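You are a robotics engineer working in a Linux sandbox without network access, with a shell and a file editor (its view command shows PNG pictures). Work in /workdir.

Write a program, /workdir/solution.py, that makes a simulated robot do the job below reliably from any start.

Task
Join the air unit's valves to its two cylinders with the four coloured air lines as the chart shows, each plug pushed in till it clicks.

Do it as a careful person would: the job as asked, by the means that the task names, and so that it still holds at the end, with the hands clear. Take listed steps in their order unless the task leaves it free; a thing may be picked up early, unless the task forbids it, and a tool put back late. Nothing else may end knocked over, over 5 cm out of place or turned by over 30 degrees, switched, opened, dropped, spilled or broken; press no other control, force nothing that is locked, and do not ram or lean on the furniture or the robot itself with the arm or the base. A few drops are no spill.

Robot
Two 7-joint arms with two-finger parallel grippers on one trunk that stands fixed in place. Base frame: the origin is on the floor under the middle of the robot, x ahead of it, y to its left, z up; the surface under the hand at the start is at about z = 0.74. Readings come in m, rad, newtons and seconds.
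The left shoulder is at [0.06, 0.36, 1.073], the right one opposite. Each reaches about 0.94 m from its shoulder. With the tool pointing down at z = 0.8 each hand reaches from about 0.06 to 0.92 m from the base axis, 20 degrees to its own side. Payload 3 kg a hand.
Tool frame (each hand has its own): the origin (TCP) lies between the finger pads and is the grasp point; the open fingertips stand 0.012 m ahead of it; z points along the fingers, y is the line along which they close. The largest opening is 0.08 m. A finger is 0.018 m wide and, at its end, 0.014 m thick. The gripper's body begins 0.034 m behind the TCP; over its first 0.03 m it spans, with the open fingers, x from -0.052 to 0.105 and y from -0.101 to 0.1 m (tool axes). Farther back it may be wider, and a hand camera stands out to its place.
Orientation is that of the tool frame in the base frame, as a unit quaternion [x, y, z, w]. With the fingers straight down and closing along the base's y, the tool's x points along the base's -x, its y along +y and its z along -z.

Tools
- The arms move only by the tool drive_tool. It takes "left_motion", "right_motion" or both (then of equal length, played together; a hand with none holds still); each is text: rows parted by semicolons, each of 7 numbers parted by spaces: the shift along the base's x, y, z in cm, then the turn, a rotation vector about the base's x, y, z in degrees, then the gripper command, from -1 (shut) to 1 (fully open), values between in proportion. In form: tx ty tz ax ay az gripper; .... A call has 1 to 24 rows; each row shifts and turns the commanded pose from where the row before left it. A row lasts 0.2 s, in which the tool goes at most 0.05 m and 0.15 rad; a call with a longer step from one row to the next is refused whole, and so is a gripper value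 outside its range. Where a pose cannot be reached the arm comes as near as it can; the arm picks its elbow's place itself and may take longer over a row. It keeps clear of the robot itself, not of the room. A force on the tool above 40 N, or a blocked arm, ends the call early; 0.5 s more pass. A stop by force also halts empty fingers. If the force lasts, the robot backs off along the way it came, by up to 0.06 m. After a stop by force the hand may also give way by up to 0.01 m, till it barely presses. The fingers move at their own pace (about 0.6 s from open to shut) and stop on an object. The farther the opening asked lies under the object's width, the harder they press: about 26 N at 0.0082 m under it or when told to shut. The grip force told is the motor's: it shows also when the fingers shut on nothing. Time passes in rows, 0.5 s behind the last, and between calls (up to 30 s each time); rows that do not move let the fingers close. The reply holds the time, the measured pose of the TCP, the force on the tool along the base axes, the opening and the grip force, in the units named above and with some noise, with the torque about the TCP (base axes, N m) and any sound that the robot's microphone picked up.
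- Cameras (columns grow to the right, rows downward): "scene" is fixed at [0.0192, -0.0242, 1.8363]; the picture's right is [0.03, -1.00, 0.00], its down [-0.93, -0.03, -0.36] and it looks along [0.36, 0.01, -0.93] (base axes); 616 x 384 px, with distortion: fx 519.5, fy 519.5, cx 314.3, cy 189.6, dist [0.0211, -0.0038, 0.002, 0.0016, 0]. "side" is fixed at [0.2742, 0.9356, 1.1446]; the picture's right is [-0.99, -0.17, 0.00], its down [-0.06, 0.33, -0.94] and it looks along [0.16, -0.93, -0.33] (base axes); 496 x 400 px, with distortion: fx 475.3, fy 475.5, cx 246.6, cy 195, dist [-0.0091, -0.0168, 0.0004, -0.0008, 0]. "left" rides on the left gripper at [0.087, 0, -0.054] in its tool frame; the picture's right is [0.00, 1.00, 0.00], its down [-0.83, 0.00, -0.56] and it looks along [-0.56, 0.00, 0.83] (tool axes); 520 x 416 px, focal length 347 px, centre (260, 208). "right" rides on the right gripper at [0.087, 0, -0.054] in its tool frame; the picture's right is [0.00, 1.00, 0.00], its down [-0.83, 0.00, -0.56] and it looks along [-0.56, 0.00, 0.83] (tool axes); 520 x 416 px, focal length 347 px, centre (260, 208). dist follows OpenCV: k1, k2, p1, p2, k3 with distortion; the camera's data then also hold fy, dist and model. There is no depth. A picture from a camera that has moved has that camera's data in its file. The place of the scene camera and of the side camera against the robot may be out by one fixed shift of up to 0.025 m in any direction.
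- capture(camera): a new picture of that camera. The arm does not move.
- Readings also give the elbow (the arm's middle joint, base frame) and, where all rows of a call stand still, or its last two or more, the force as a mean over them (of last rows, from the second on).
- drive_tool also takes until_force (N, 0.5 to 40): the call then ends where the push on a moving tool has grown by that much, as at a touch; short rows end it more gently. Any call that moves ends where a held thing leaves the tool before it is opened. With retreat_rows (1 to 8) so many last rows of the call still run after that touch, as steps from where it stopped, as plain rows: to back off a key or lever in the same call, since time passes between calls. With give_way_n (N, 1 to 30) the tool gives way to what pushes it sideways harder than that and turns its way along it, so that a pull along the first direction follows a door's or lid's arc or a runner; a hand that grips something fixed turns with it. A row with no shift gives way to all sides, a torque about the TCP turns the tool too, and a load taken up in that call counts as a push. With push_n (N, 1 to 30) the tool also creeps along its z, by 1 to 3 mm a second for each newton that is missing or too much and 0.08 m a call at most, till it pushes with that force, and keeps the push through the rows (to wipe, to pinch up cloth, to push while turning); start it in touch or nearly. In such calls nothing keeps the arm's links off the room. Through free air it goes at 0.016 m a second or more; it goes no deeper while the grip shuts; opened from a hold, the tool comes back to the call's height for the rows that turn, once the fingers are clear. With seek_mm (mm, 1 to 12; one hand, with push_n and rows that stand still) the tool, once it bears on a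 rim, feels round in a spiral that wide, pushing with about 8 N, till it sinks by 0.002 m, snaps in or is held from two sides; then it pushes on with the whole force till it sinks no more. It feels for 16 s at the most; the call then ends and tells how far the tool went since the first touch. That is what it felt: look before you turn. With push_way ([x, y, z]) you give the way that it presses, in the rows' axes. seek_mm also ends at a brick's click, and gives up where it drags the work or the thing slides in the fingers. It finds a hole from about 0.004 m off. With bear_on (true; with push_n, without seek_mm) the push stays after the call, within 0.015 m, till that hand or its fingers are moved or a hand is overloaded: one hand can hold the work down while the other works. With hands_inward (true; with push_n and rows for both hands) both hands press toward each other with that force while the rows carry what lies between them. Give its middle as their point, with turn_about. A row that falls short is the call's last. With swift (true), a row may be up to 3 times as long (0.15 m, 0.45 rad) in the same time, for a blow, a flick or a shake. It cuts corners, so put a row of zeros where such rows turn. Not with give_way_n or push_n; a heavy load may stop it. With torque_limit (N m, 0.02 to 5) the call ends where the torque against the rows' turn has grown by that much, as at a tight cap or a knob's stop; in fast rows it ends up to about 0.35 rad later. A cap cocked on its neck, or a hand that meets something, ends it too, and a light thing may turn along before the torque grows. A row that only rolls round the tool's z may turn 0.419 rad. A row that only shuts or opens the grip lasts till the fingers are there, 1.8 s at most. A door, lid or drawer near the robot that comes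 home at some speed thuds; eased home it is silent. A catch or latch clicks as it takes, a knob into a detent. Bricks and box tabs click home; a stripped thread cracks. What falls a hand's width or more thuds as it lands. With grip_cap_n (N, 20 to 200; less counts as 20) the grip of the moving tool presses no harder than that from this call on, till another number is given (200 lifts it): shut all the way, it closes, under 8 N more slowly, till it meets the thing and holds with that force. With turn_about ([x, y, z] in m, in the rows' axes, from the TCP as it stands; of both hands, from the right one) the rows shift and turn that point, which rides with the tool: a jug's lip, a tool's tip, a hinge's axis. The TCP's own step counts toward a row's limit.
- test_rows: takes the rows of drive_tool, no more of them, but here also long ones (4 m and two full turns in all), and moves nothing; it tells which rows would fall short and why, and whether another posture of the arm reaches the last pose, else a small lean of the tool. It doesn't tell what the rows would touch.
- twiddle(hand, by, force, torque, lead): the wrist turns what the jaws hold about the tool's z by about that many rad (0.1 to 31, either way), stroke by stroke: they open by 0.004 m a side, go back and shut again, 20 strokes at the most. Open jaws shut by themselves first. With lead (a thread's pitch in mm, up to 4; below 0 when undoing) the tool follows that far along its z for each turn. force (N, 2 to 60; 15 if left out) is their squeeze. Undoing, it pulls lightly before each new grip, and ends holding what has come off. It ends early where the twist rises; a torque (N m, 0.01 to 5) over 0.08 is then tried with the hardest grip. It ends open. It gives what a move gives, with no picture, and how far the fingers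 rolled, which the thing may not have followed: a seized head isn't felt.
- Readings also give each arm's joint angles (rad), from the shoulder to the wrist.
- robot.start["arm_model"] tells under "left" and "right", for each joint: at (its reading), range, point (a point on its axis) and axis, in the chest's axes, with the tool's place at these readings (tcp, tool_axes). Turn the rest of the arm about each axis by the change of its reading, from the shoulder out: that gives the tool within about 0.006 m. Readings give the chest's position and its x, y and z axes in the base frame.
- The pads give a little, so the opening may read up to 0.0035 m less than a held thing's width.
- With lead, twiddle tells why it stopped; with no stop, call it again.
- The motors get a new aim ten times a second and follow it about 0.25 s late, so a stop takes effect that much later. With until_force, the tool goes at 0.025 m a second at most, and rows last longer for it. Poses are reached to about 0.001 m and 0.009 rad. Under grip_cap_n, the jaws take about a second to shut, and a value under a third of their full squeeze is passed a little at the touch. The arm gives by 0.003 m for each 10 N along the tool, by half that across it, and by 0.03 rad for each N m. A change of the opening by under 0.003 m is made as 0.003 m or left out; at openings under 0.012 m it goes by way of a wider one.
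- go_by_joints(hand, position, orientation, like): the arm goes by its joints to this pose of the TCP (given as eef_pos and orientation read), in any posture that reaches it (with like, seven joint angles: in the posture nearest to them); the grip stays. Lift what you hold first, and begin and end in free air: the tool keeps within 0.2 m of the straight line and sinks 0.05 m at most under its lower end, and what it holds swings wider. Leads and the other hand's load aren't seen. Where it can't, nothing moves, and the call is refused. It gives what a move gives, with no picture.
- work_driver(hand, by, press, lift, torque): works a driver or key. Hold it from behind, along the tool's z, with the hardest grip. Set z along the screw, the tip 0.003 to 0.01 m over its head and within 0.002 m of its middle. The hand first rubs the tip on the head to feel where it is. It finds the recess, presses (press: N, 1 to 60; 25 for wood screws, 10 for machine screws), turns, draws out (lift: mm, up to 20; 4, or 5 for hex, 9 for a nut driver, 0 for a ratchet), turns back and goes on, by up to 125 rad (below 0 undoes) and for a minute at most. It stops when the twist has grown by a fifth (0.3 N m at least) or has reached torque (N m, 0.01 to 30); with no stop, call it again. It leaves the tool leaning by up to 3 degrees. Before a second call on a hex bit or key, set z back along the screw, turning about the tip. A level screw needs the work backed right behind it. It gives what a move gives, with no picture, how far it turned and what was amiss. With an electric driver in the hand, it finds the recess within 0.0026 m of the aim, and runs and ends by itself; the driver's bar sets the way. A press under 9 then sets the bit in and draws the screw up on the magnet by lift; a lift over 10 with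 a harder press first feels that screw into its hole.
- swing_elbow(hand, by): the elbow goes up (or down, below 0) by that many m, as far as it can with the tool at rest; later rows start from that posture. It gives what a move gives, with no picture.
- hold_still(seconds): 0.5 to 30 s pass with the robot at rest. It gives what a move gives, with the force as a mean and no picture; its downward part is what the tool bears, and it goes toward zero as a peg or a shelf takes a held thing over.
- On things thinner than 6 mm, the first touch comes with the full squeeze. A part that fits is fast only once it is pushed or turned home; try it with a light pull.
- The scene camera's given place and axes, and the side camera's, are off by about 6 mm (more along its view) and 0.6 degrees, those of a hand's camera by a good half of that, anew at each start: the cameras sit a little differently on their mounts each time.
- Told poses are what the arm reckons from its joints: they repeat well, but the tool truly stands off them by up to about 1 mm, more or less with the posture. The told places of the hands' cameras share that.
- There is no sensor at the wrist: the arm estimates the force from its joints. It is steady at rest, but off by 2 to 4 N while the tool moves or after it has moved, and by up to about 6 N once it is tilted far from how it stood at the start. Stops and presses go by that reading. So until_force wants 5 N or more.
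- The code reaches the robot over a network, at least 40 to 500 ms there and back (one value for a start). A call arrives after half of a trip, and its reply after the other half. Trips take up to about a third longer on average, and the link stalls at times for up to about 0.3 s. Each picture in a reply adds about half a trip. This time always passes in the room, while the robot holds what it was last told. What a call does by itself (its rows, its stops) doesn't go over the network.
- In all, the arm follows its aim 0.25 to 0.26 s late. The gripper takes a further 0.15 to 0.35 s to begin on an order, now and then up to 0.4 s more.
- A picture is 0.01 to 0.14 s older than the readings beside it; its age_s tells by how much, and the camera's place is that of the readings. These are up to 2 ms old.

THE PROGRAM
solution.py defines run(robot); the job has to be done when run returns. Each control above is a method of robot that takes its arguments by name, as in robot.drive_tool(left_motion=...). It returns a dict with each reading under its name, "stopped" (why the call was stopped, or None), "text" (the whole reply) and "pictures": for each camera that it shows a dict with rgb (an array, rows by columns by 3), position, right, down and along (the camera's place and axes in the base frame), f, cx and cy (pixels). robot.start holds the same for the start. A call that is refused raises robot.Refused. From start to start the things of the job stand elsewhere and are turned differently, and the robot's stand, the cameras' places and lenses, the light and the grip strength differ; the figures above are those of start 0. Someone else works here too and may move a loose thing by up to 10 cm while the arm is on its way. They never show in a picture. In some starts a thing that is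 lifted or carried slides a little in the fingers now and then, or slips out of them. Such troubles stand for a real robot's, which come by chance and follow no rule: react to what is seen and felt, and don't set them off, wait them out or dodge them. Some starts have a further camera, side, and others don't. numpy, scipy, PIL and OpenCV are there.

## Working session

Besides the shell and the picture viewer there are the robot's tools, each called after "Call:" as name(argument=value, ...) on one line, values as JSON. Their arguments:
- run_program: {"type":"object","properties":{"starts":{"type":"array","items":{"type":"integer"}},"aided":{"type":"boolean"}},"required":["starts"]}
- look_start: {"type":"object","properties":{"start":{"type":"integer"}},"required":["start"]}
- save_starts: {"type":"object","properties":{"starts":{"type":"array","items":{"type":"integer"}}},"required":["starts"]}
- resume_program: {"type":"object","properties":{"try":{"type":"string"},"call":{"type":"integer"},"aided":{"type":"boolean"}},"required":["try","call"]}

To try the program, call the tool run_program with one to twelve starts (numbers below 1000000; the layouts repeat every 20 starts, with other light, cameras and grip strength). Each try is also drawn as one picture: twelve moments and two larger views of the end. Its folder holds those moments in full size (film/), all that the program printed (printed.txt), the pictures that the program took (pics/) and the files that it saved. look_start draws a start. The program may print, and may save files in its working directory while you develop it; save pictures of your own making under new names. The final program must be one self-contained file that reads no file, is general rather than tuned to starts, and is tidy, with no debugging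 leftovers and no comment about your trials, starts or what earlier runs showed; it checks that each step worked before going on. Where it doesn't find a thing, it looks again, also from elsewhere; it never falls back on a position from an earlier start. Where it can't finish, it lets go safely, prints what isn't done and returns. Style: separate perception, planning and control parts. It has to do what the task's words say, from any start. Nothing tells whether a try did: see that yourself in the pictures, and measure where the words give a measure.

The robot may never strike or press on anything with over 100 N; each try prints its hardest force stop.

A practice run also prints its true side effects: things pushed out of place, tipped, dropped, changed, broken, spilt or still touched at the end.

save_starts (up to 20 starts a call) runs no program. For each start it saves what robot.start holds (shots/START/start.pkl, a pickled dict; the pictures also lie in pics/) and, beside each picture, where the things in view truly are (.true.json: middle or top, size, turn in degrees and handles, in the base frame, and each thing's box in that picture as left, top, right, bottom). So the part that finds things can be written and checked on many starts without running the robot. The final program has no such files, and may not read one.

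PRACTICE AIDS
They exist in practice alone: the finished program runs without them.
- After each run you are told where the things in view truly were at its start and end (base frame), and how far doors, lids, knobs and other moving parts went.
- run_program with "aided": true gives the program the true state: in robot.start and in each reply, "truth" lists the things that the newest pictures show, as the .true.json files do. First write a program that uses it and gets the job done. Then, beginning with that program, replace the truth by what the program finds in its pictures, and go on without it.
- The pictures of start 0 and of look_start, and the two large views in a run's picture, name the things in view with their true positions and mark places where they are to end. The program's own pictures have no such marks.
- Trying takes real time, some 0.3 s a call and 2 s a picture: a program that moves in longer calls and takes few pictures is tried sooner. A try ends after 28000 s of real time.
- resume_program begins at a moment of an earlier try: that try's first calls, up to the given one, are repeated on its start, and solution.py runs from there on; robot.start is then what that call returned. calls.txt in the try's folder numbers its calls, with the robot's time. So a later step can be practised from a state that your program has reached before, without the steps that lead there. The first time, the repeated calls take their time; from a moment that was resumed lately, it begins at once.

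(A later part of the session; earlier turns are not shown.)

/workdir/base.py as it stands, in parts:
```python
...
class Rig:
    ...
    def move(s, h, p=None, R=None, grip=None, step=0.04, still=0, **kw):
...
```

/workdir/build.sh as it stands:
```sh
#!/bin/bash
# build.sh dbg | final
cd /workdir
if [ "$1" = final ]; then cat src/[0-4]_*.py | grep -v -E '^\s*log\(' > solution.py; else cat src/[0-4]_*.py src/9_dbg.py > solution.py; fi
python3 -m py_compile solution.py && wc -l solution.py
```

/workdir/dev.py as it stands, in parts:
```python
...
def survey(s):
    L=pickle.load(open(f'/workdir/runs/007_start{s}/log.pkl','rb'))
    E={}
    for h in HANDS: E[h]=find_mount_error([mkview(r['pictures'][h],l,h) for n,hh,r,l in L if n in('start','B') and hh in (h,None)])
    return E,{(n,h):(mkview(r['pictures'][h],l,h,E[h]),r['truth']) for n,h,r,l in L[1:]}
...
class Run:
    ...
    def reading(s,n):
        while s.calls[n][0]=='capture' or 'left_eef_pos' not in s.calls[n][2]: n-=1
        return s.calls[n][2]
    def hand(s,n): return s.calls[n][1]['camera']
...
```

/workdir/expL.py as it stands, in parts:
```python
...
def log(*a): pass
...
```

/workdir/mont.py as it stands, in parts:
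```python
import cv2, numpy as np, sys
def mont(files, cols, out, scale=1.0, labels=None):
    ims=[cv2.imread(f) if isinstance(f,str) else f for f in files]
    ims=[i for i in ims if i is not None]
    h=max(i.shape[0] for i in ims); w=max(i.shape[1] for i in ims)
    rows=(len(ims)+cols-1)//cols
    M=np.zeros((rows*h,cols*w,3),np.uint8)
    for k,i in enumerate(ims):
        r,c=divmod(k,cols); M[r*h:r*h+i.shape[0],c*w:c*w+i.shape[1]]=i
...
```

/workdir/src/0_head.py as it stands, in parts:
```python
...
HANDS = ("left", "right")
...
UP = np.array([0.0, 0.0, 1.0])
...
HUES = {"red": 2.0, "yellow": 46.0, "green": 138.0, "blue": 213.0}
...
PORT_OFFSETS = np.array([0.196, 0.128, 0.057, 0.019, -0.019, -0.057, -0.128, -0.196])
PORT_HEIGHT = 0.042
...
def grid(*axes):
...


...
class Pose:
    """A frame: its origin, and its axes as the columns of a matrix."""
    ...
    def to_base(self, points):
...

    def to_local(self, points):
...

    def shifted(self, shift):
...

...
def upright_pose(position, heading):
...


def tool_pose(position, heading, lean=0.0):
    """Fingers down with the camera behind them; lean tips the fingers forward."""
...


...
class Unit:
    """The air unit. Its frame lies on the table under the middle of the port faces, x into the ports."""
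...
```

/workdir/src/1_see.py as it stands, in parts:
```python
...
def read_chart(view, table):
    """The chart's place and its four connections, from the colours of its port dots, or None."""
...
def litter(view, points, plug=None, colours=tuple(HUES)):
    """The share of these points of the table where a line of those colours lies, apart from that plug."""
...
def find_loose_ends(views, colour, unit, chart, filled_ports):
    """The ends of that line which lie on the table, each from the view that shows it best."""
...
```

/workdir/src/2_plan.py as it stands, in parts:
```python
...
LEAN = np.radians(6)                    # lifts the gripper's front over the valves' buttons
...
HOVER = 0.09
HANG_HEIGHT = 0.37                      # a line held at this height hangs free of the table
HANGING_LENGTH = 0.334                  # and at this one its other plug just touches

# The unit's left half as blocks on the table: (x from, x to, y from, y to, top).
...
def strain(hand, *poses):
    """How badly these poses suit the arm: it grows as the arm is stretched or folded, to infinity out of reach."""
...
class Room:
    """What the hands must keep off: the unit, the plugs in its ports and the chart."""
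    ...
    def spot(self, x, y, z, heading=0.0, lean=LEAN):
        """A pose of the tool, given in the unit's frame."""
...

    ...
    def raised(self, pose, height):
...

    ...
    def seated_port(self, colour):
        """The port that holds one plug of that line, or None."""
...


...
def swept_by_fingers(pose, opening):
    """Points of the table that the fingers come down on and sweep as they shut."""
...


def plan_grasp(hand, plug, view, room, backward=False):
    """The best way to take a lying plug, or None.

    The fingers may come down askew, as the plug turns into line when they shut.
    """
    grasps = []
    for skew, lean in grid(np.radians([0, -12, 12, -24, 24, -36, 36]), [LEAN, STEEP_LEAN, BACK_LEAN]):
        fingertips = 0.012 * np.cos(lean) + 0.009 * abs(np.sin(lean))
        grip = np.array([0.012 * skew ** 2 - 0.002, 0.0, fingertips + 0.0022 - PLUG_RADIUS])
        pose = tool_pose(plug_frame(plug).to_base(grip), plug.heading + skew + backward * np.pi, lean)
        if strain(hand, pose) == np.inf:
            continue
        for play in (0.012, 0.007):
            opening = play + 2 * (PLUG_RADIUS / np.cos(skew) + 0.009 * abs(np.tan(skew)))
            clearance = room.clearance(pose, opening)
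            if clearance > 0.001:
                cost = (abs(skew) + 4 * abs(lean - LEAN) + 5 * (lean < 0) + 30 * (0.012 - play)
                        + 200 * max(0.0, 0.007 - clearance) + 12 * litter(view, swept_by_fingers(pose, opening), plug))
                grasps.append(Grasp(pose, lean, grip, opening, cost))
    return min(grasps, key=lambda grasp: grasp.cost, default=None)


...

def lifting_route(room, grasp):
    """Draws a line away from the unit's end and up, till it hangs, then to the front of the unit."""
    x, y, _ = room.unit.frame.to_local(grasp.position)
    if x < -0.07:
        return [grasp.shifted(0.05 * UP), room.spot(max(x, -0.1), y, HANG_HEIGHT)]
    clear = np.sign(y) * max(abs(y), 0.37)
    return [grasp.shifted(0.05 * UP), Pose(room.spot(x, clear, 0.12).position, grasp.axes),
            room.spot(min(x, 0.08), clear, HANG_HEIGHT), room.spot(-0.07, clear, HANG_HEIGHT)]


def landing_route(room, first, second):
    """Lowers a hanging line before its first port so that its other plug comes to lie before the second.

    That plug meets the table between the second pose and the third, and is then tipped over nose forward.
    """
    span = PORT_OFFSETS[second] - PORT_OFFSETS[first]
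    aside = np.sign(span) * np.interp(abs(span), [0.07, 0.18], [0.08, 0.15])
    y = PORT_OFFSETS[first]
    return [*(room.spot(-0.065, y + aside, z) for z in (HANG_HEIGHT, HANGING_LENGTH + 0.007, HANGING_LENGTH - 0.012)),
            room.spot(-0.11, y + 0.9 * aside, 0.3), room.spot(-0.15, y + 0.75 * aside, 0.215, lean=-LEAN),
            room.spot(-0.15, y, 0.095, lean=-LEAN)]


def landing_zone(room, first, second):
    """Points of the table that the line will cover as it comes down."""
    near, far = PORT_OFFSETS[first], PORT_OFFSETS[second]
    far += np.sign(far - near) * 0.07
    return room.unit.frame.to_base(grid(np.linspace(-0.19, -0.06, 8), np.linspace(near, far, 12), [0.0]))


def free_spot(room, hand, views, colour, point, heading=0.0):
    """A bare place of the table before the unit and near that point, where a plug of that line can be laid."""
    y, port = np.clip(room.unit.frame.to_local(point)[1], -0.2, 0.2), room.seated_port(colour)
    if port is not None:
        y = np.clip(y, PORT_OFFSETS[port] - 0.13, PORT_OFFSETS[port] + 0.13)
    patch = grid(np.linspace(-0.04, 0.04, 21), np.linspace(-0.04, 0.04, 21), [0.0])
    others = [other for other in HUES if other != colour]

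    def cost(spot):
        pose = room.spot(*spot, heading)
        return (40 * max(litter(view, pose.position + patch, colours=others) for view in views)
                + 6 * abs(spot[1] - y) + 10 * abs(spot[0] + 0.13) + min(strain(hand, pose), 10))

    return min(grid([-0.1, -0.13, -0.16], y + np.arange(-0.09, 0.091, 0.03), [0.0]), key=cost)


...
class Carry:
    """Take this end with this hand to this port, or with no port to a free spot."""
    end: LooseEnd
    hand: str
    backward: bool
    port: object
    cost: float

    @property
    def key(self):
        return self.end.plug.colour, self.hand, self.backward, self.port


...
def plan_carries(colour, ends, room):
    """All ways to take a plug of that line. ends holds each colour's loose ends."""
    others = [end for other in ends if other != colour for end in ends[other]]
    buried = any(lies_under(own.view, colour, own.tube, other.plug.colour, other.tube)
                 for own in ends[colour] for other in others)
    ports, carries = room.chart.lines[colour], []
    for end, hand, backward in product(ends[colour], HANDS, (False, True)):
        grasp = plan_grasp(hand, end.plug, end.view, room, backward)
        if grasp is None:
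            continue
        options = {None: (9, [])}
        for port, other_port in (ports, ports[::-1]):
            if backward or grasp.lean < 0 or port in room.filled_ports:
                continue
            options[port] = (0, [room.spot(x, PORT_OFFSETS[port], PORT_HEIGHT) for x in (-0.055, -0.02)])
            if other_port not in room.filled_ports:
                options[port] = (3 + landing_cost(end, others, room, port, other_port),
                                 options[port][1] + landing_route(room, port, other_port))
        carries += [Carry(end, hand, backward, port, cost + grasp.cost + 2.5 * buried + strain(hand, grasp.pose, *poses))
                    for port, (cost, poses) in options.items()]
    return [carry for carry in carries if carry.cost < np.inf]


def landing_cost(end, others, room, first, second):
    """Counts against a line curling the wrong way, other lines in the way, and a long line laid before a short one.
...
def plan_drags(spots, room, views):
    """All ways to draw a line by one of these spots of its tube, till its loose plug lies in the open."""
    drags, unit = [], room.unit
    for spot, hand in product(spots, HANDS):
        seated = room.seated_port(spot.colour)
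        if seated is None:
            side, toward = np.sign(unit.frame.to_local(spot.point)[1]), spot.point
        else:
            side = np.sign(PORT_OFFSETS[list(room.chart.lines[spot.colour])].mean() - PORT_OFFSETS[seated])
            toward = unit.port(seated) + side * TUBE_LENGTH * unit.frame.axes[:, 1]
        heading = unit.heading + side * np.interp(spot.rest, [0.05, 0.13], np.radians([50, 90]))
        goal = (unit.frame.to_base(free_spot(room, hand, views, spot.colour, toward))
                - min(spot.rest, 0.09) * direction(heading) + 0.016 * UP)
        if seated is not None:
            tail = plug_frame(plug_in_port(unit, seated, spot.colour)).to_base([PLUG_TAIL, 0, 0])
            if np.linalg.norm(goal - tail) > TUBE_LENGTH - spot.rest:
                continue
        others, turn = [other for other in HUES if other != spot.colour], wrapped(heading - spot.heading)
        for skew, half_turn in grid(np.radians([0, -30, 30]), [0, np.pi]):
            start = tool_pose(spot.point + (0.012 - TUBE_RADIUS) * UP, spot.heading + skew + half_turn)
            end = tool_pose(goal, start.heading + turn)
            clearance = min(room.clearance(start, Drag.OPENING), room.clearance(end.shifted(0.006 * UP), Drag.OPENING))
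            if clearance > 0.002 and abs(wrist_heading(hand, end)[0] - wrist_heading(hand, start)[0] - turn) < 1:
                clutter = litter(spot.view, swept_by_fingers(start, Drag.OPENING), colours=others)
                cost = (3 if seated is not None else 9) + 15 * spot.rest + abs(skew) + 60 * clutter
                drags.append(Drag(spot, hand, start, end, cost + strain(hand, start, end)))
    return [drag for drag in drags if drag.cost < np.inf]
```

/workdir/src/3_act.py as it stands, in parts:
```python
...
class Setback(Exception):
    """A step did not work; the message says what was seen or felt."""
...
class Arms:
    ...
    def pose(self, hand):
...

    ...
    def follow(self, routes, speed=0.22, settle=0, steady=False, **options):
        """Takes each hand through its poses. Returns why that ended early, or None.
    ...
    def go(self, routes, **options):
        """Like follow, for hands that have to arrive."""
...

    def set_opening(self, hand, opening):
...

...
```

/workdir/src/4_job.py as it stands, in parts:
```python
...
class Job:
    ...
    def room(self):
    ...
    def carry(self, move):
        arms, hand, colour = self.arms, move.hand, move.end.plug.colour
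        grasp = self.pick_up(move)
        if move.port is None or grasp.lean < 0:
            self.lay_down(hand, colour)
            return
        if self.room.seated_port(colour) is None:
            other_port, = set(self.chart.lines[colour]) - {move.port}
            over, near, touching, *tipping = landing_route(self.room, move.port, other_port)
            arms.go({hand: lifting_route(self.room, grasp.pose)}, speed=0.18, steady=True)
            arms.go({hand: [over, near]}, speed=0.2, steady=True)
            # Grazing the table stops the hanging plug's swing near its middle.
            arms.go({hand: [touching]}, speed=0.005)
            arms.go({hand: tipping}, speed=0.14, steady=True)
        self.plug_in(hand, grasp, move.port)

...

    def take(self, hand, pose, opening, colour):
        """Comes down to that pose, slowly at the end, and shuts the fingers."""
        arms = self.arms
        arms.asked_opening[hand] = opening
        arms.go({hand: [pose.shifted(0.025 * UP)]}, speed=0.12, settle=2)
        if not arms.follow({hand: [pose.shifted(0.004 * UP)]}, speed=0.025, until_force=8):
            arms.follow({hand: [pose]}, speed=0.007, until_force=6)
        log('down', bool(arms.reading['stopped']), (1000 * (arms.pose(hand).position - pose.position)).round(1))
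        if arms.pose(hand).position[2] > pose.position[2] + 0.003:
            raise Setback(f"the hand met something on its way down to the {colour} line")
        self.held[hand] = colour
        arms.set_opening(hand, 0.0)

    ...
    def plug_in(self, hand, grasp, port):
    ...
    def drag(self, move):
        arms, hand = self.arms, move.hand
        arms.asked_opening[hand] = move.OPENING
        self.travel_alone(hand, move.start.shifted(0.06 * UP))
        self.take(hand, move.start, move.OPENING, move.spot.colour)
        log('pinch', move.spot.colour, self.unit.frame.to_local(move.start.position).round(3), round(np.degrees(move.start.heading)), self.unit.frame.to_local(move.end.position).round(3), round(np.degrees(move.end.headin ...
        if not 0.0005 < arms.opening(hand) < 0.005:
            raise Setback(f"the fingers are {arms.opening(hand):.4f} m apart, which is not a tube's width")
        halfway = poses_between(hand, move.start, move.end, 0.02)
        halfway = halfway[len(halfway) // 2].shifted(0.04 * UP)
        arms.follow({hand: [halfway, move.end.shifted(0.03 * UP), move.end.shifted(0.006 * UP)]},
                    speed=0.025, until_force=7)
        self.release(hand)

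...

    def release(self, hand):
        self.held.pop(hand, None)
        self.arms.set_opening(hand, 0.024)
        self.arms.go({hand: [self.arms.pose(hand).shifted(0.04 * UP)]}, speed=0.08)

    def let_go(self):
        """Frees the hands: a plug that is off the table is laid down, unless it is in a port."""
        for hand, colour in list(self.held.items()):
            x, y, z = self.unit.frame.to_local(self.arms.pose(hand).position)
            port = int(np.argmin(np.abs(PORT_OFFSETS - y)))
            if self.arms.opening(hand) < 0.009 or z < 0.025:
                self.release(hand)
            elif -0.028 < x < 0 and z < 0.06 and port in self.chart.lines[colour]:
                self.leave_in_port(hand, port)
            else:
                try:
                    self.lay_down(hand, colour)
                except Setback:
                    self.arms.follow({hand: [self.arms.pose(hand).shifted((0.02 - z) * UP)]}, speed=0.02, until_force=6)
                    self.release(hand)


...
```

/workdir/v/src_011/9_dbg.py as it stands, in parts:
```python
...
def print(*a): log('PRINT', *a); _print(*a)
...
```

```bash
cd /workdir; cat > t23.py <<'E'
import pickle,glob,sys,numpy as np
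T={}
for d in sorted(glob.glob('runs/%s_*'%sys.argv[1])):
    try: O=pickle.load(open(d+'/out.pkl','rb'))
    except: continue
    for r in O:
        f=lambda S:' '.join(f"({(s[0]-s[5])*1e3:.0f},{(s[1]-s[6])*1e3:.0f})" for s in S if s)
        if len(sys.argv)>2: print(d[5:],r['colour'],r['port'],'lift',f(r['lift']),' trav',f(r['trials'][0][1]) if r['trials'] and r['trials'][0][1]!='far' else '')
        for t in r['trials']:
            if t[1]=='far': T.setdefault((t[0],r['a']),[]).append('far'); continue
            e=t[3]
            if e: T.setdefault((t[0],r['a']),[]).append(f"({e[0]*1e3:.0f},{e[1]*1e3:.0f},h{e[3]:.0f}{'' if 0<e[2]<0.012 else ' z%.0f'%(e[2]*1e3)})")
for k in sorted(T): print(k,' '.join(T[k]))
E
python3 t23.py 018 v
```

```text
018_start24 green 5 lift (-62,3) (-60,4) (-60,4) (-60,4)  trav (-53,2) (-55,3) (-59,5)
018_start24 green 5 lift (-61,7) (-60,6) (-60,6) (-60,6)  trav (-55,12) (-58,8) (-60,5)
018_start24 yellow 4 lift (-60,4) (-59,5) (-59,5) (-59,5)  trav (-63,15) (-60,7) (-58,4)
018_start24 blue 2 lift (-61,-4) (-60,-4) (-60,-4) (-60,-4)  trav (-50,2) (-54,-2) (-60,-5)
018_start24 red 3 lift (-68,-7) (-56,-6) (-48,-4) (-41,-2)  trav (-44,24) (-48,18) (-54,14)
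018_start5 green 5 lift (4,4) (-72,38) (-108,-20) (-31,-11)  trav (-50,-17) (-40,31) (-78,2)
018_start5 blue 2 lift (-60,-0) (-59,1) (-59,1) (-59,1)  trav (-55,6) (-50,4) (-55,0)
018_start5 red 3 lift (-58,4) (-60,7) (-58,5) (-58,5)  trav (-66,4) (-51,4) (-56,4)
018_start5 yellow 4 lift (-50,22) (-86,-41) (-50,25) (-39,27)  trav (-41,31) (-41,14) (-54,-8)
018_start62 blue 2 lift (-61,6) (-59,4) (-59,4) (-59,4)  trav (-60,2) (-58,6) (-58,6)
018_start62 green 5 lift (-63,4) (-60,3) (-60,3) (-60,3)  trav (-61,-10) (-61,-8) (-59,0)
018_start62 red 3 lift (-60,6) (-58,4) (-58,4) (-58,4)  trav (-71,5) (-63,5) (-56,5)
018_start62 yellow 4 lift (-56,2) (-58,5) (-58,5) (-58,5)  trav 
018_start63 green 5 lift (-46,10) (-80,5) (-71,-3) (-42,4)  trav (-48,5) (-59,3) (-57,4)
018_start63 yellow 4 lift (-56,0) (-59,6) (-58,6) (-58,6)  trav (-57,1) (-57,10) (-57,4)
018_start63 blue 2 lift (-63,6) (-60,5) (-60,5) (-60,5)  trav (-50,12) (-59,3) (-60,6)
018_start63 red 3 lift (-53,-1) (-59,6) (-58,5) (-58,5)  trav (-64,3) (-52,5) (-57,5)
018_start67 green 5 lift (-61,5) (-60,5) (-60,5) (-60,5)  trav (-64,4) (-49,4) (-59,5)
018_start67 blue 1 lift (-60,-3) (-58,-2) (-58,-2) (-58,-2)  trav (-58,-5) (-58,-10) (-58,-1)
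018_start67 red 0 lift (-49,7) (-100,-23) (-22,39) (-59,-9)  trav (-65,7) (-54,5) (-58,7)
018_start67 yellow 4 lift (-60,-5) (-60,-4) (-61,-5) (-62,-7)  trav (-62,-1) (-58,-3) (-58,-7)
018_start69 blue 2 lift (-59,16) (-56,14) (-56,14) (-56,14)  trav (-48,19) (-57,14) (-55,14)
018_start69 green 5 lift (-60,6) (-59,5) (-59,5) (-59,5)  trav (-68,6) (-51,5) (-56,5)
018_start69 red 3 lift (-62,-1) (-60,-0) (-60,-0) (-60,-0)  trav (-65,1) (-49,-0) (-60,-0)
018_start69 yellow 4 lift (-61,6) (-60,4) (-60,5) (-60,5)  trav (-55,9) (-63,3) (-57,6)
018_start70 blue 2 lift (-41,3) (-89,5) (-18,13) (-72,-1)  trav (-77,3) (-59,6) (-26,8)
018_start70 red 3 lift (-60,5) (-58,6) (-58,6) (-58,6)  trav (-55,2) (-45,4) (-59,7)
018_start70 green 6 lift (-59,1) (-58,6) (-58,4) (-58,4)  trav (-56,13) (-56,4) (-56,2)
018_start70 yellow 4 lift (-60,6) (-60,4) (-60,4) (-60,4)  trav (-63,8) (-53,3) (-57,4)
018_start74 blue 2 lift (-101,20) (-70,-29) (-23,-7) (-54,35)  trav (-90,14) (-51,-12) (-25,-0)
018_start74 green 6 lift (-36,-24) (-68,63) (-66,-38) (-28,-14)  trav (-75,6) (-30,-25) (-76,43)
018_start74 yellow 4 lift (-58,-2) (-59,10) (-59,6) (-58,4)  trav (-55,8) (-54,7) (-57,4)
018_start74 red 3 lift (-85,-14) (-30,12) (-83,-25) (-48,14)  trav (-73,-18) (-55,8) (-47,-19)
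('A', 0.11) (-127,133,h50) (-143,117,h55) (-138,111,h45) (-102,136,h46) (-140,128,h57) (-119,132,h43) (-134,134,h55) (-101,123,h39) (-135,127,h52) (-132,134,h56) (-138,88,h88) (-112,134,h59) (-125,127,h50) (-96,115,h36) (-128,127,h52) (-126,133,h45) (-99,127,h43)
('A', 0.19) (-153,186,h72) (-89,134,h48) (-134,175,h67) (-127,183,h64) (-141,174,h65) (-148,182,h69) (-144,186,h66) (-137,171,h62) (-136,183,h63) (-175,118,h56) (-141,162,h66) (-141,182,h66) (-136,188,h63) (-118,132,h45) (-142,179,h70) (-138,143,h-111)
('B', 0.11) (-143,108,h56) (-143,105,h56) (-143,96,h46) (-104,110,h39) (-142,107,h56) (-103,102,h36) (-138,105,h54) (-138,108,h54) (-138,116,h55) (-138,114,h56) (-121,70,h90) (-81,89,h32) (-136,111,h51) (-95,113,h32) (-127,110,h49) (-140,117,h49) (-118,112,h39)
('B', 0.19) (-143,179,h65) (-131,163,h70) (-144,171,h68) (-137,177,h66) (-135,169,h61) far (-144,170,h64) (-135,169,h58) (-91,150,h43) (-144,167,h52) (-123,153,h47) (-146,177,h67) (-135,180,h65) (-142,173,h65) (-137,169,h67) (-113,117,h-140)
('C', 0.11) (-140,114,h55) (-127,116,h49) (-144,93,h48) (-98,115,h34) (-145,104,h58) (-124,109,h44) (-139,113,h56) (-143,106,h57) (-129,122,h52) (-135,115,h56) (-139,73,h100) (-126,116,h63) (-153,168,h70) (-121,118,h47) (-139,109,h57) (-99,97,h27) (-136,111,h49)
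('C', 0.19) (-148,167,h65) (-133,158,h70) (-145,162,h64) (-137,184,h65) (-136,179,h60) far (-141,180,h63) (-138,187,h63) (-140,178,h65) (-157,143,h53) (-140,146,h59) (-144,179,h67) (-130,177,h58) (-138,181,h66) (-139,168,h62) (-136,117,h57)
```

```bash
cd /workdir; python3 - <<'E'
import pickle,glob,numpy as np
for d in sorted(glob.glob('runs/018_*')):
    for r in pickle.load(open(d+'/out.pkl','rb')):
        amp=lambda S:max([np.hypot(s[0]-s[5]+0.059,s[1]-s[6]-0.003) for s in S if s] or [0])*1e3
        a0=amp(r['lift']); o=[]
        for t in r['trials']:
            if t[1]=='far' or not t[3]: continue
            e=t[3]; l=t[2]; o.append(f"{t[0]} sw{amp(t[1]):.0f} ({e[0]*1e3:.0f},{e[1]*1e3:.0f},h{e[3]:.0f})")
        if a0>20 or any(amp(t[1])>18 for t in r['trials'] if t[1]!='far'): print(d[9:],r['colour'],r['port'],f'lift{a0:.0f}',' | '.join(o))
E
python3 -c "
from mont import mont; import glob
mont([sorted(glob.glob(f'runs/018_start{s}/pics/*{h}.png'))[-1] for s in (74,67,69) for h in ('left','right')],3,'v/m.png')"
```

```text
start24 red 3 lift19 A sw26 (-89,134,h48) | B sw15 (-131,163,h70) | C sw17 (-133,158,h70)
start5 green 5 lift63 A sw34 (-102,136,h46) | B sw14 (-104,110,h39) | C sw12 (-98,115,h34)
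start5 yellow 4 lift51 A sw34 (-127,183,h64) | B sw8 (-137,177,h66) | C sw16 (-137,184,h65)
start62 blue 2 lift3 B sw3 (-103,102,h36) | C sw56 (-124,109,h44) | A sw4 (-119,132,h43)
start63 green 5 lift21 A sw11 (-101,123,h39) | B sw2 (-138,108,h54) | C sw4 (-143,106,h57)
start67 red 0 lift52 B sw8 (-91,150,h43) | C sw9 (-140,178,h65) | A sw6 (-136,183,h63)
start67 yellow 4 lift10 C sw10 (-157,143,h53) | A sw26 (-175,118,h56) | B sw23 (-144,167,h52)
start69 blue 2 lift13 B sw19 (-81,89,h32) | C sw15 (-126,116,h63) | A sw13 (-112,134,h59)
start69 red 3 lift5 A sw10 (-141,162,h66) | B sw22 (-123,153,h47) | C sw22 (-140,146,h59)
start70 blue 2 lift42 A sw33 (-96,115,h36) | B sw5 (-95,113,h32) | C sw5 (-121,118,h47)
start74 blue 2 lift45 C sw34 (-99,97,h27) | A sw4 (-126,133,h45) | B sw5 (-140,117,h49)
start74 green 6 lift61 A sw43 (-99,127,h43) | B sw5 (-118,112,h39) | C sw5 (-136,111,h49)
start74 red 3 lift37 C sw25 (-136,117,h57) | A sw32 (-138,143,h-111) | B sw25 (-113,117,h-140)
```

View /workdir/v/m.png

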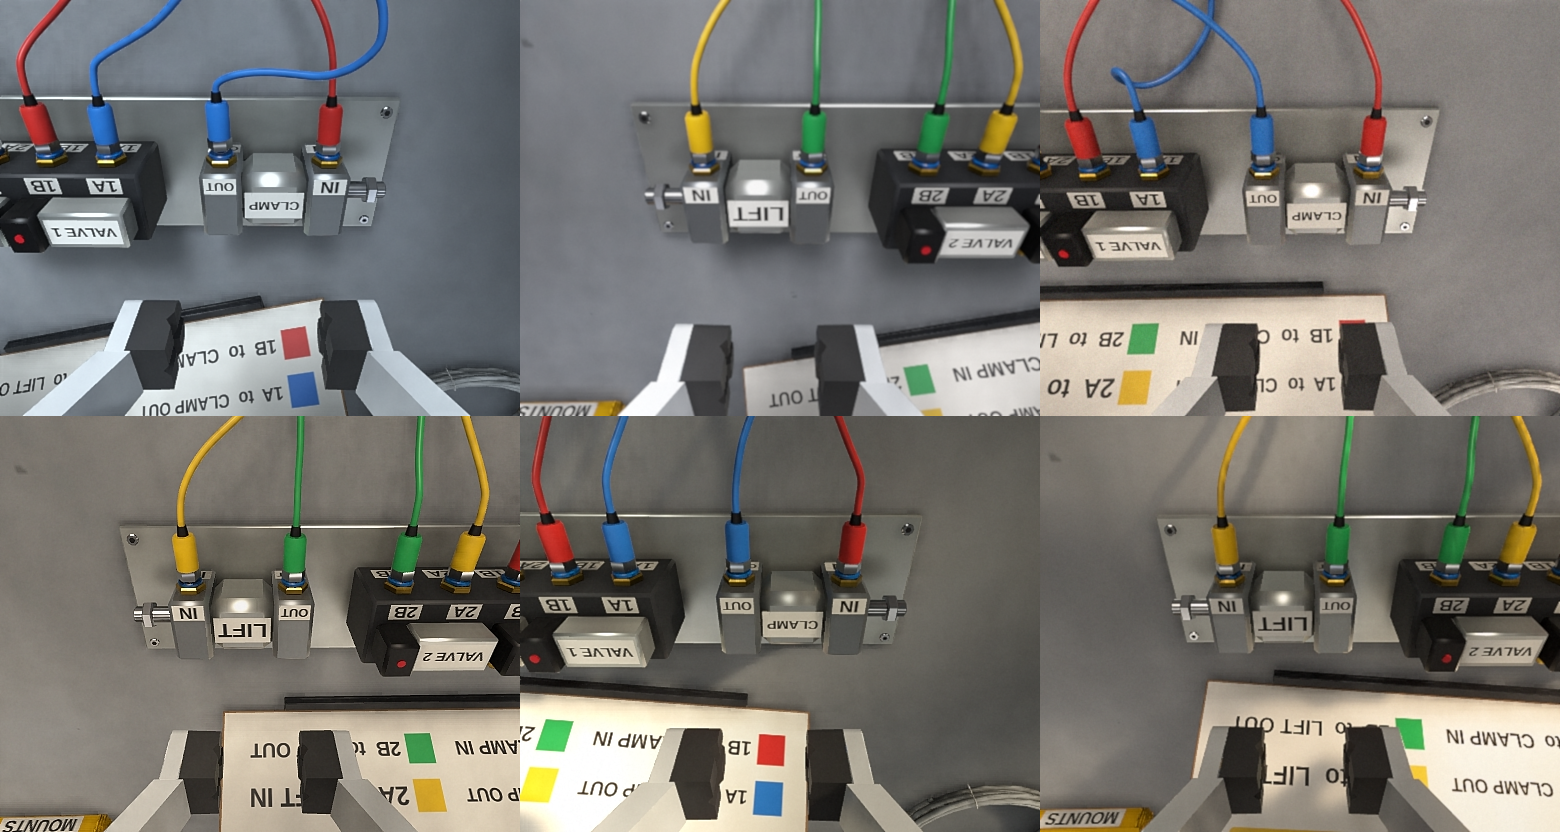

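```bash
cd /workdir; python3 - <<'E'
import glob,json,os
from mont import mont
F=sorted(glob.glob('runs/018_start70/pics/*.png'),key=lambda f:int(os.path.basename(f).split('_')[0]))
low=[f for f in F if 'scene' not in f and 'side' not in f and 0.85<json.load(open(f[:-3]+'json'))['position'][2]<0.93]
print([ (os.path.basename(f),[round(x,2) for x in json.load(open(f[:-3]+'json'))['position']]) for f in low])
hov=[f for f in low if json.load(open(f[:-3]+'json'))['position'][2]>0.885]
mont(hov[:12],4,'v/m.png',0.75,[os.path.basename(f) for f in hov[:12]])
E
```

```text
[('017_right.png', [0.47, -0.35, 0.89]), ('061_right.png', [0.45, 0.05, 0.86]), ('078_left.png', [0.41, 0.08, 0.89]), ('085_left.png', [0.44, 0.12, 0.86]), ('100_left.png', [0.64, 0.39, 0.89]), ('139_left.png', [0.44, 0.01, 0.86]), ('152_left.png', [0.42, 0.1, 0.89]), ('159_left.png', [0.44, 0.19, 0.86]), ('172_right.png', [0.44, -0.34, 0.89]), ('185_right.png', [0.43, -0.44, 0.89]), ('199_right.png', [0.42, -0.43, 0.89]), ('235_right.png', [0.44, -0.14, 0.86]), ('248_left.png', [0.41, -0.11, 0.89]), ('255_left.png', [0.45, -0.07, 0.86]), ('268_left.png', [0.56, 0.38, 0.89]), ('303_left.png', [0.44, -0.03, 0.86]), ('316_right.png', [0.42, -0.11, 0.89]), ('323_right.png', [0.45, -0.2, 0.86]), ('330_right.png', [0.44, -0.2, 0.86])]
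```

View /workdir/v/m.png

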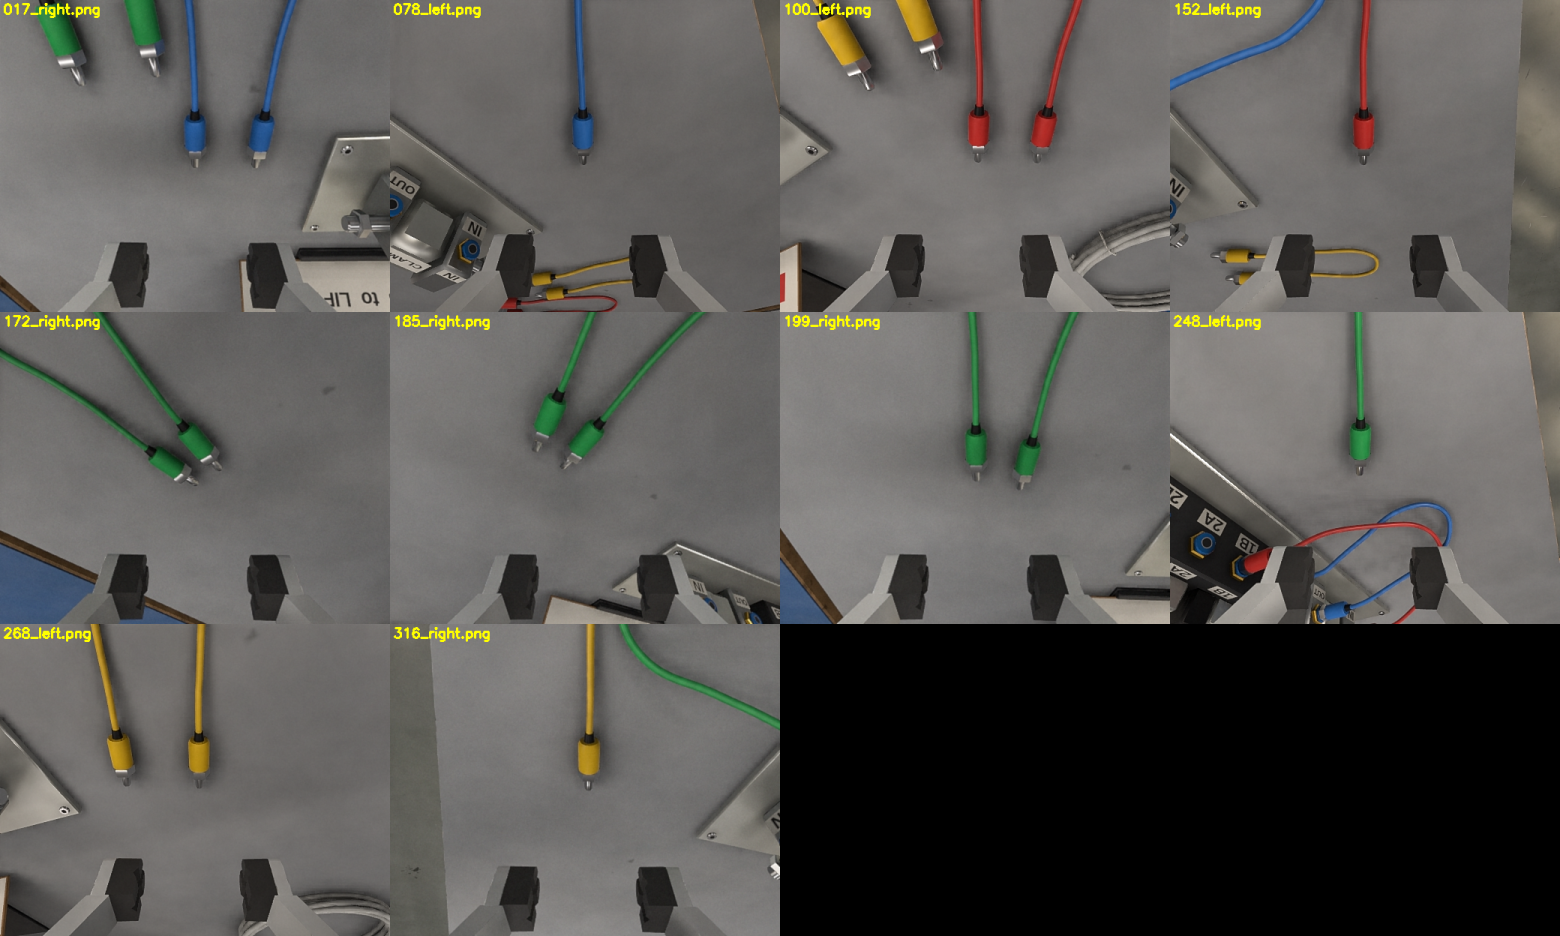

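```bash
cd /workdir; cp -r src v/src_014; python3 - <<'E'
import re
p='src/2_plan.py'; s=open(p).read()
s=s.replace('''HANG_HEIGHT = 0.37                      # a line held at this height hangs free of the table
HANGING_LENGTH = 0.334                  # and at this one its other plug just touches
''','''HANG_HEIGHT = 0.37                      # a line held at this height hangs free of the table
LIFT_OFF = (0.295, 0.345)               # between these heights its other plug leaves the table
''')
a=s.index('def lifting_route'); b=s.index('def free_spot')
s=s[:a]+'''def lifting_route(room, grasp):
    """Lifts a line where it lies, clear of the unit, till it hangs, and takes it to the front of the unit."""
    x, y, _ = room.unit.frame.to_local(grasp.position)
    if x > -0.07 and abs(y) > 0.25:
        x, y = min(x, 0.06), np.sign(y) * max(abs(y), 0.31)
    else:
        x = np.clip(x, -0.1, -0.07)
    return [grasp.shifted(0.05 * UP), *(room.spot(x, y, height) for height in (*LIFT_OFF, HANG_HEIGHT)),
            room.spot(min(x, -0.07), y, HANG_HEIGHT)]


def landing_route(room, first, second, beyond):
    """Lowers a hanging line to its first port from that far beyond the second, where its other plug comes to lie.

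    The hand moves on as it sinks, so the tube stays taut while that plug tips over.
    """
    y, span = PORT_OFFSETS[first], PORT_OFFSETS[second] - PORT_OFFSETS[first]
    slope = ((-0.075, 0.0, HANG_HEIGHT), (-0.075, 0.0, LIFT_OFF[1]), (-0.08, 0.04, 0.32), (-0.1, 0.11, 0.275),
             (-0.13, 0.15, 0.19), (-0.14, np.inf, 0.095))
    return [room.spot(x, y + np.sign(span) * max(abs(span) + beyond - gone, 0.0), z, lean=LEAN if z > 0.25 else -LEAN)
            for x, gone, z in slope]


def landing_zone(room, first, second):
    """Points of the table that the line will cover as it comes down."""
    near, far = PORT_OFFSETS[first], PORT_OFFSETS[second]
    far += np.sign(far - near) * 0.07
    return room.unit.frame.to_base(grid(np.linspace(-0.18, -0.08, 6), np.linspace(near, far, 12), [0.0]))


'''+s[b:]
s=s.replace('''    """Take this end with this hand to this port, or with no port to a free spot."""
    end: LooseEnd
    hand: str
    backward: bool
    port: object
    cost: float
''','''    """Take this end with this hand to this port, or with no port to a free spot.

    A line whose other end is loose too is lifted till it hangs, and is then lowered along the landing.
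    """
    end: LooseEnd
    hand: str
    backward: bool
    port: object
    landing: list
    cost: float
''')
a=s.index("        options = {None: (9, [])}"); b=s.index("    return [carry for carry in carries if carry.cost < np.inf]")
s=s[:a]+'''        cost = grasp.cost + 2.5 * buried
        carries.append(Carry(end, hand, backward, None, [], cost + 9 + strain(hand, grasp.pose)))
        for port, other_port in (ports, ports[::-1]):
            if backward or grasp.lean < 0 or port in room.filled_ports:
                continue
            poses = [grasp.pose, *(room.spot(x, PORT_OFFSETS[port], PORT_HEIGHT) for x in (-0.055, -0.02))]
            if other_port in room.filled_ports:
                carries.append(Carry(end, hand, backward, port, [], cost + strain(hand, *poses)))
                continue
            poses += lifting_route(room, grasp.pose)
            first_cost = cost + 4 + landing_cost(end, others, room, port, other_port)
            for beyond in (0.055, 0.03, 0.0):
                landing = landing_route(room, port, other_port, beyond)
                carries.append(Carry(end, hand, backward, port, landing,
                                     first_cost - 18 * beyond + strain(hand, *poses, *landing)))
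'''+s[b:]
s=s.replace("+ 12 * litter(view, swept_by_fingers(pose, opening), plug))","+ 30 * litter(view, swept_by_fingers(pose, opening), plug))")
s=s.replace("cost = (3 if seated is not None else 9) +","cost = (0 if seated is not None else 9) +")
open(p,'w').write(s)

p='src/4_job.py'; s=open(p).read()
a=s.index("        if self.room.seated_port(colour) is None:\n            other_port"); b=s.index("        self.plug_in(hand, grasp, move.port)")
s=s[:a]+'''        if move.landing:
            clear, touching, hanging, *onward = lifting_route(self.room, grasp.pose)
            arms.go({hand: [clear, touching]}, speed=0.15, steady=True)
            # A plug that leaves the table slowly does not swing.
            arms.go({hand: [hanging]}, speed=0.012)
            arms.go({hand: [*onward, move.landing[0]]}, speed=0.18, steady=True)
            arms.go({hand: move.landing[1:]}, speed=0.12, steady=True)
'''+s[b:]
s=s.replace('''    def take(self, hand, pose, opening, colour):
        """Comes down to that pose, slowly at the end, and shuts the fingers."""''','''    def take(self, hand, pose, opening, colour, leeway=0.003):
        """Comes down to that pose, slowly at the end, and shuts the fingers."""''')
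s=s.replace("> pose.position[2] + 0.003:","> pose.position[2] + leeway:")
s=s.replace("self.take(hand, move.start, move.OPENING, move.spot.colour)","self.take(hand, move.start, move.OPENING, move.spot.colour, leeway=0.006)")
a=s.index("    def release(self, hand):"); b=s.index("    def let_go(self):")
s=s[:a]+'''    def release(self, hand):
        """Opens the fingers and lifts them clear. A tube that clings to one is shed by turning the hand."""
        arms = self.arms
        self.held.pop(hand, None)
        arms.set_opening(hand, 0.024)
        low = self.room.raised(arms.pose(hand), 0.115)
        arms.follow({hand: [self.room.raised(arms.pose(hand), 0.09)]}, until_force=8, speed=0.025)
        arms.set_opening(hand, arms.FULL_OPENING)
        for turn in np.radians([0, -80, 80, -130, 130]):
            turned = tool_pose(low.position, low.heading + turn, low.lean)
            if turn and strain(hand, turned) == np.inf:
                continue
            if not arms.follow({hand: [turned, self.room.raised(turned, HANG_HEIGHT)]}, until_force=8, speed=0.025):
                return
            log('clinging', np.round(arms.reading[f'{hand}_contact_force'], 1), self.unit.frame.to_local(arms.pose(hand).position).round(3))
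            arms.go({hand: [Pose(low.position, arms.pose(hand).axes)]}, speed=0.08)
        raise Setback(f"a tube still clings to the {hand} hand")

'''+s[b:]
open(p,'w').write(s)
E
./build.sh dbg; python3 t10.py 2>&1 | tail -22
```

```text
1471 solution.py
0 [0.4428, -0.0104] r2:l0=7.1,l0=7.5 y2:l4=6.8,l4=7.2 g2:r5=3.9,r5=4.4 b2:r2=4.2,r2=4.6 0.8 0.6
1 [0.4928, -0.0104] r2:l3=6.5,l3=7.0 y2:l4=6.8,l4=7.3 g2:r5=3.8,r5=4.3 b2:r2=4.3,r2=4.7 0.6 0.7
2 [0.4428, -0.1104] r2:l3=6.5,l3=6.9 y2:lNone=9.7,lNone=9.7 g2:r5=6.7,r5=7.1 b2:l2=3.2,l2=3.6 0.5 0.9
3 [0.5428000000000001, 0.0396] r2:l3=9.6,l3=10.0 y2:l4=5.6,r4=5.7 g2:r5=4.0,r5=4.5 b2:r1=4.8,r1=5.3 0.5 0.9
4 [0.5428000000000001, 0.0396] r2:l3=6.6,l3=7.1 y2:l4=6.9,l4=7.3 g2:r5=4.0,r5=4.5 b2:r2=4.5,r2=4.9 0.5 0.7
5 [0.4428, 0.08960000000000001] r2:l3=6.4,l3=6.8 y2:l7=7.1,l4=7.4 g2:r5=3.9,r5=4.3 b2:r2=4.7,l2=4.7 0.7 0.7
6 [0.5928, 0.0396] r2:l3=6.5,l3=7.0 y2:l4=9.9,lNone=10.2 g2:r6=4.8,r6=5.2 b2:r2=4.4,r2=4.8 0.6 0.9
7 [0.5928, 0.08960000000000001] r2:l3=6.7,l3=7.1 y2:l4=10.6,lNone=10.6 g2:r5=4.1,r5=4.6 b2:r2=4.9,r2=5.4 0.6 0.7
8 [0.4928, 0.0396] r2:l3=6.4,l3=6.9 y2:l4=9.8,lNone=10.0 g2:r6=4.6,r6=5.0 b2:r2=4.3,l2=4.3 0.6 0.8
9 [0.4928, -0.0604] r2:l3=6.5,l3=7.0 y2:l4=7.3,l7=7.4 g2:r6=4.5,r6=4.9 b2:r2=4.1,r2=4.5 0.6 0.7
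10 [0.5928, -0.0104] r2:l3=6.7,l3=7.1 y2:l7=7.5,l7=7.9 g2:r6=4.7,r6=5.1 b2:r2=4.3,r2=4.7 0.7 0.6
11 [0.5428000000000001, 0.0396] r2:l3=9.0,l3=9.5 y2:l7=7.5,l7=8.0 g2:r5=4.0,r5=4.5 b2:r2=4.3,r2=4.7 0.6 0.5
Traceback (most recent call last):
  File "/workdir/t10.py", line 5, in <module>
    E,V=survey(s)
        ~~~~~~^^^
  File "/workdir/dev.py", line 7, in survey
    L=pickle.load(open(f'/workdir/runs/007_start{s}/log.pkl','rb'))
                  ~~~~^^^^^^^^^^^^^^^^^^^^^^^^^^^^^^^^^^^^^^^^^^^^
FileNotFoundError: [Errno 2] No such file or directory: '/workdir/runs/007_start32/log.pkl'
```

```bash
cd /workdir; ls runs | grep -E "^00[3-9]" | tr '\n' ' '; cat > t24.py <<'E'
from dev import *
import json,sys
U=json.load(open('v/units.json'))
np.set_printoptions(precision=3,suppress=True)
for s in map(int,sys.argv[2:]):
    E,V=survey(s); views=[V['B',h][0] for h in HANDS]
    unit=Unit(upright_pose([*U[str(s%20)],0.74],0)); chart=read_chart(V['chart','left'][0],0.74)
    ends={c:find_loose_ends(views,c,unit,chart,set()) for c in HUES}; room=Room(unit,chart,set()); c=sys.argv[1]
    print('layout',s%20,U[str(s%20)])
    for e in ends[c]:
        print(' end',unit.frame.to_local(e.plug.centre),round(np.degrees(e.plug.heading)),'curl',round(e.curl,2))
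        for h in HANDS:
            g=plan_grasp(h,e.plug,e.view,room)
            if g: print('   ',h,'cost',round(g.cost,2),'lean',round(np.degrees(g.lean)),'lift',round(strain(h,*lifting_route(room,g.pose)),2),[f"{m.port}:{m.cost:.1f}" for m in plan_carries(c,ends,room) if m.end is e and m.hand==h and not m.backward])
E
python3 t24.py yellow 22 26 27 28; python3 t24.py green 26 28 29 30
```

```text
003_start0 004_start0 005_start0 006_start0 007_start20 007_start21 007_start22 007_start23 007_start24 007_start25 007_start26 007_start27 007_start28 007_start29 007_start30 007_start31 008_start32 008_start33 008_start34 008_start35 008_start36 008_start37 008_start38 008_start39 009_start41 009_start47 009_start49 009_start50 009_start51 009_start57 layout 2 [0.4428, -0.1104]
 end [-0.     0.309  0.007] -28 curl 1.0
    left cost 0.04 lean 6 lift 0.78 ['None:9.7', '4:14.9', '7:10.5', '7:10.9', '7:11.5']
    right cost 0.04 lean 6 lift 1.25 ['None:10.2', '4:13.8', '4:14.3', '4:14.8']
 end [0.021 0.347 0.007] -28 curl -1.0
    left cost 0.0 lean 6 lift 0.79 ['None:9.7', '4:10.9', '7:14.4', '7:14.9', '7:15.4']
    right cost 0.0 lean 6 lift 1.33 ['None:10.3', '4:9.8', '4:10.3', '4:10.8']
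layout 6 [0.5928, 0.0396]
 end [0.152 0.268 0.007] -13 curl 1.0
    left cost 0.08 lean 6 lift 1.16 ['None:10.3', '4:13.9', '4:14.4', '4:14.9', '7:10.5', '7:10.9', '7:11.4']
 end [0.161 0.311 0.007] -14 curl -1.0
    left cost 0.02 lean 6 lift 1.17 ['None:10.2', '4:9.9', '4:10.3', '4:10.8', '7:14.4', '7:14.8', '7:15.4']
layout 7 [0.5928, 0.08960000000000001]
 end [0.095 0.313 0.007] 26 curl -0.89
    left cost 0.57 lean 6 lift 1.08 ['None:10.6', '4:10.6', '4:11.0', '4:11.5', '7:11.6', '7:12.1', '7:12.6']
 end [0.113 0.274 0.007] 26 curl 1.0
layout 8 [0.4928, 0.0396]
 end [0.144 0.279 0.007] -12 curl 1.0
    left cost 0.04 lean 6 lift 0.94 ['None:10.0', '4:13.8', '4:14.2', '4:14.7', '7:10.3', '7:10.7', '7:11.3']
 end [0.153 0.322 0.007] -12 curl -1.0
    left cost 0.03 lean 6 lift 0.96 ['None:10.0', '4:9.8', '4:10.2', '4:10.7', '7:14.3', '7:14.7', '7:15.3']
layout 6 [0.5928, 0.0396]
 end [ 0.115 -0.308  0.007] 2 curl -0.98
    right cost 0.0 lean 6 lift 1.09 ['None:10.1', '5:7.2', '5:7.6', '5:8.2', '6:8.7', '6:9.1', '6:9.7']
 end [ 0.116 -0.351  0.007] -2 curl 0.98
    right cost 0.0 lean 6 lift 1.09 ['None:10.1', '5:11.1', '5:11.5', '5:12.1', '6:4.8', '6:5.2', '6:5.7']
layout 8 [0.4928, 0.0396]
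 end [-0.012 -0.447  0.007] -20 curl 1.0
    right cost 0.0 lean 6 lift 0.79 ['None:9.7', '5:10.9', '5:11.3', '5:11.9', '6:4.6', '6:5.0', '6:5.5']
 end [ 0.002 -0.406  0.007] -21 curl -1.0
    right cost 0.0 lean 6 lift 0.81 ['None:9.7', '5:6.9', '5:7.3', '5:7.9', '6:8.6', '6:9.0', '6:9.5']
layout 9 [0.4928, -0.0604]
 end [-0.033 -0.379  0.007] 15 curl -0.98
    right cost 2.13 lean 6 lift 0.77 ['None:11.8', '5:6.0', '5:6.4', '5:6.9', '6:10.6', '6:11.0', '6:11.5']
 end [-0.023 -0.422  0.007] 15 curl 1.0
    right cost 0.0 lean 6 lift 0.8 ['None:9.7', '5:7.8', '5:8.3', '5:8.8', '6:4.5', '6:4.9', '6:5.4']
layout 10 [0.5928, -0.0104]
 end [-0.105 -0.368  0.007] 5 curl -1.0
    right cost 2.09 lean 6 lift 0.81 ['None:11.8', '5:6.1', '5:6.5', '5:7.1', '6:10.8', '6:11.2', '6:11.7']
 end [-0.102 -0.412  0.007] 5 curl 1.0
    right cost 0.0 lean 6 lift 0.82 ['None:9.7', '5:8.0', '5:8.4', '5:9.0', '6:4.7', '6:5.1', '6:5.6']
```

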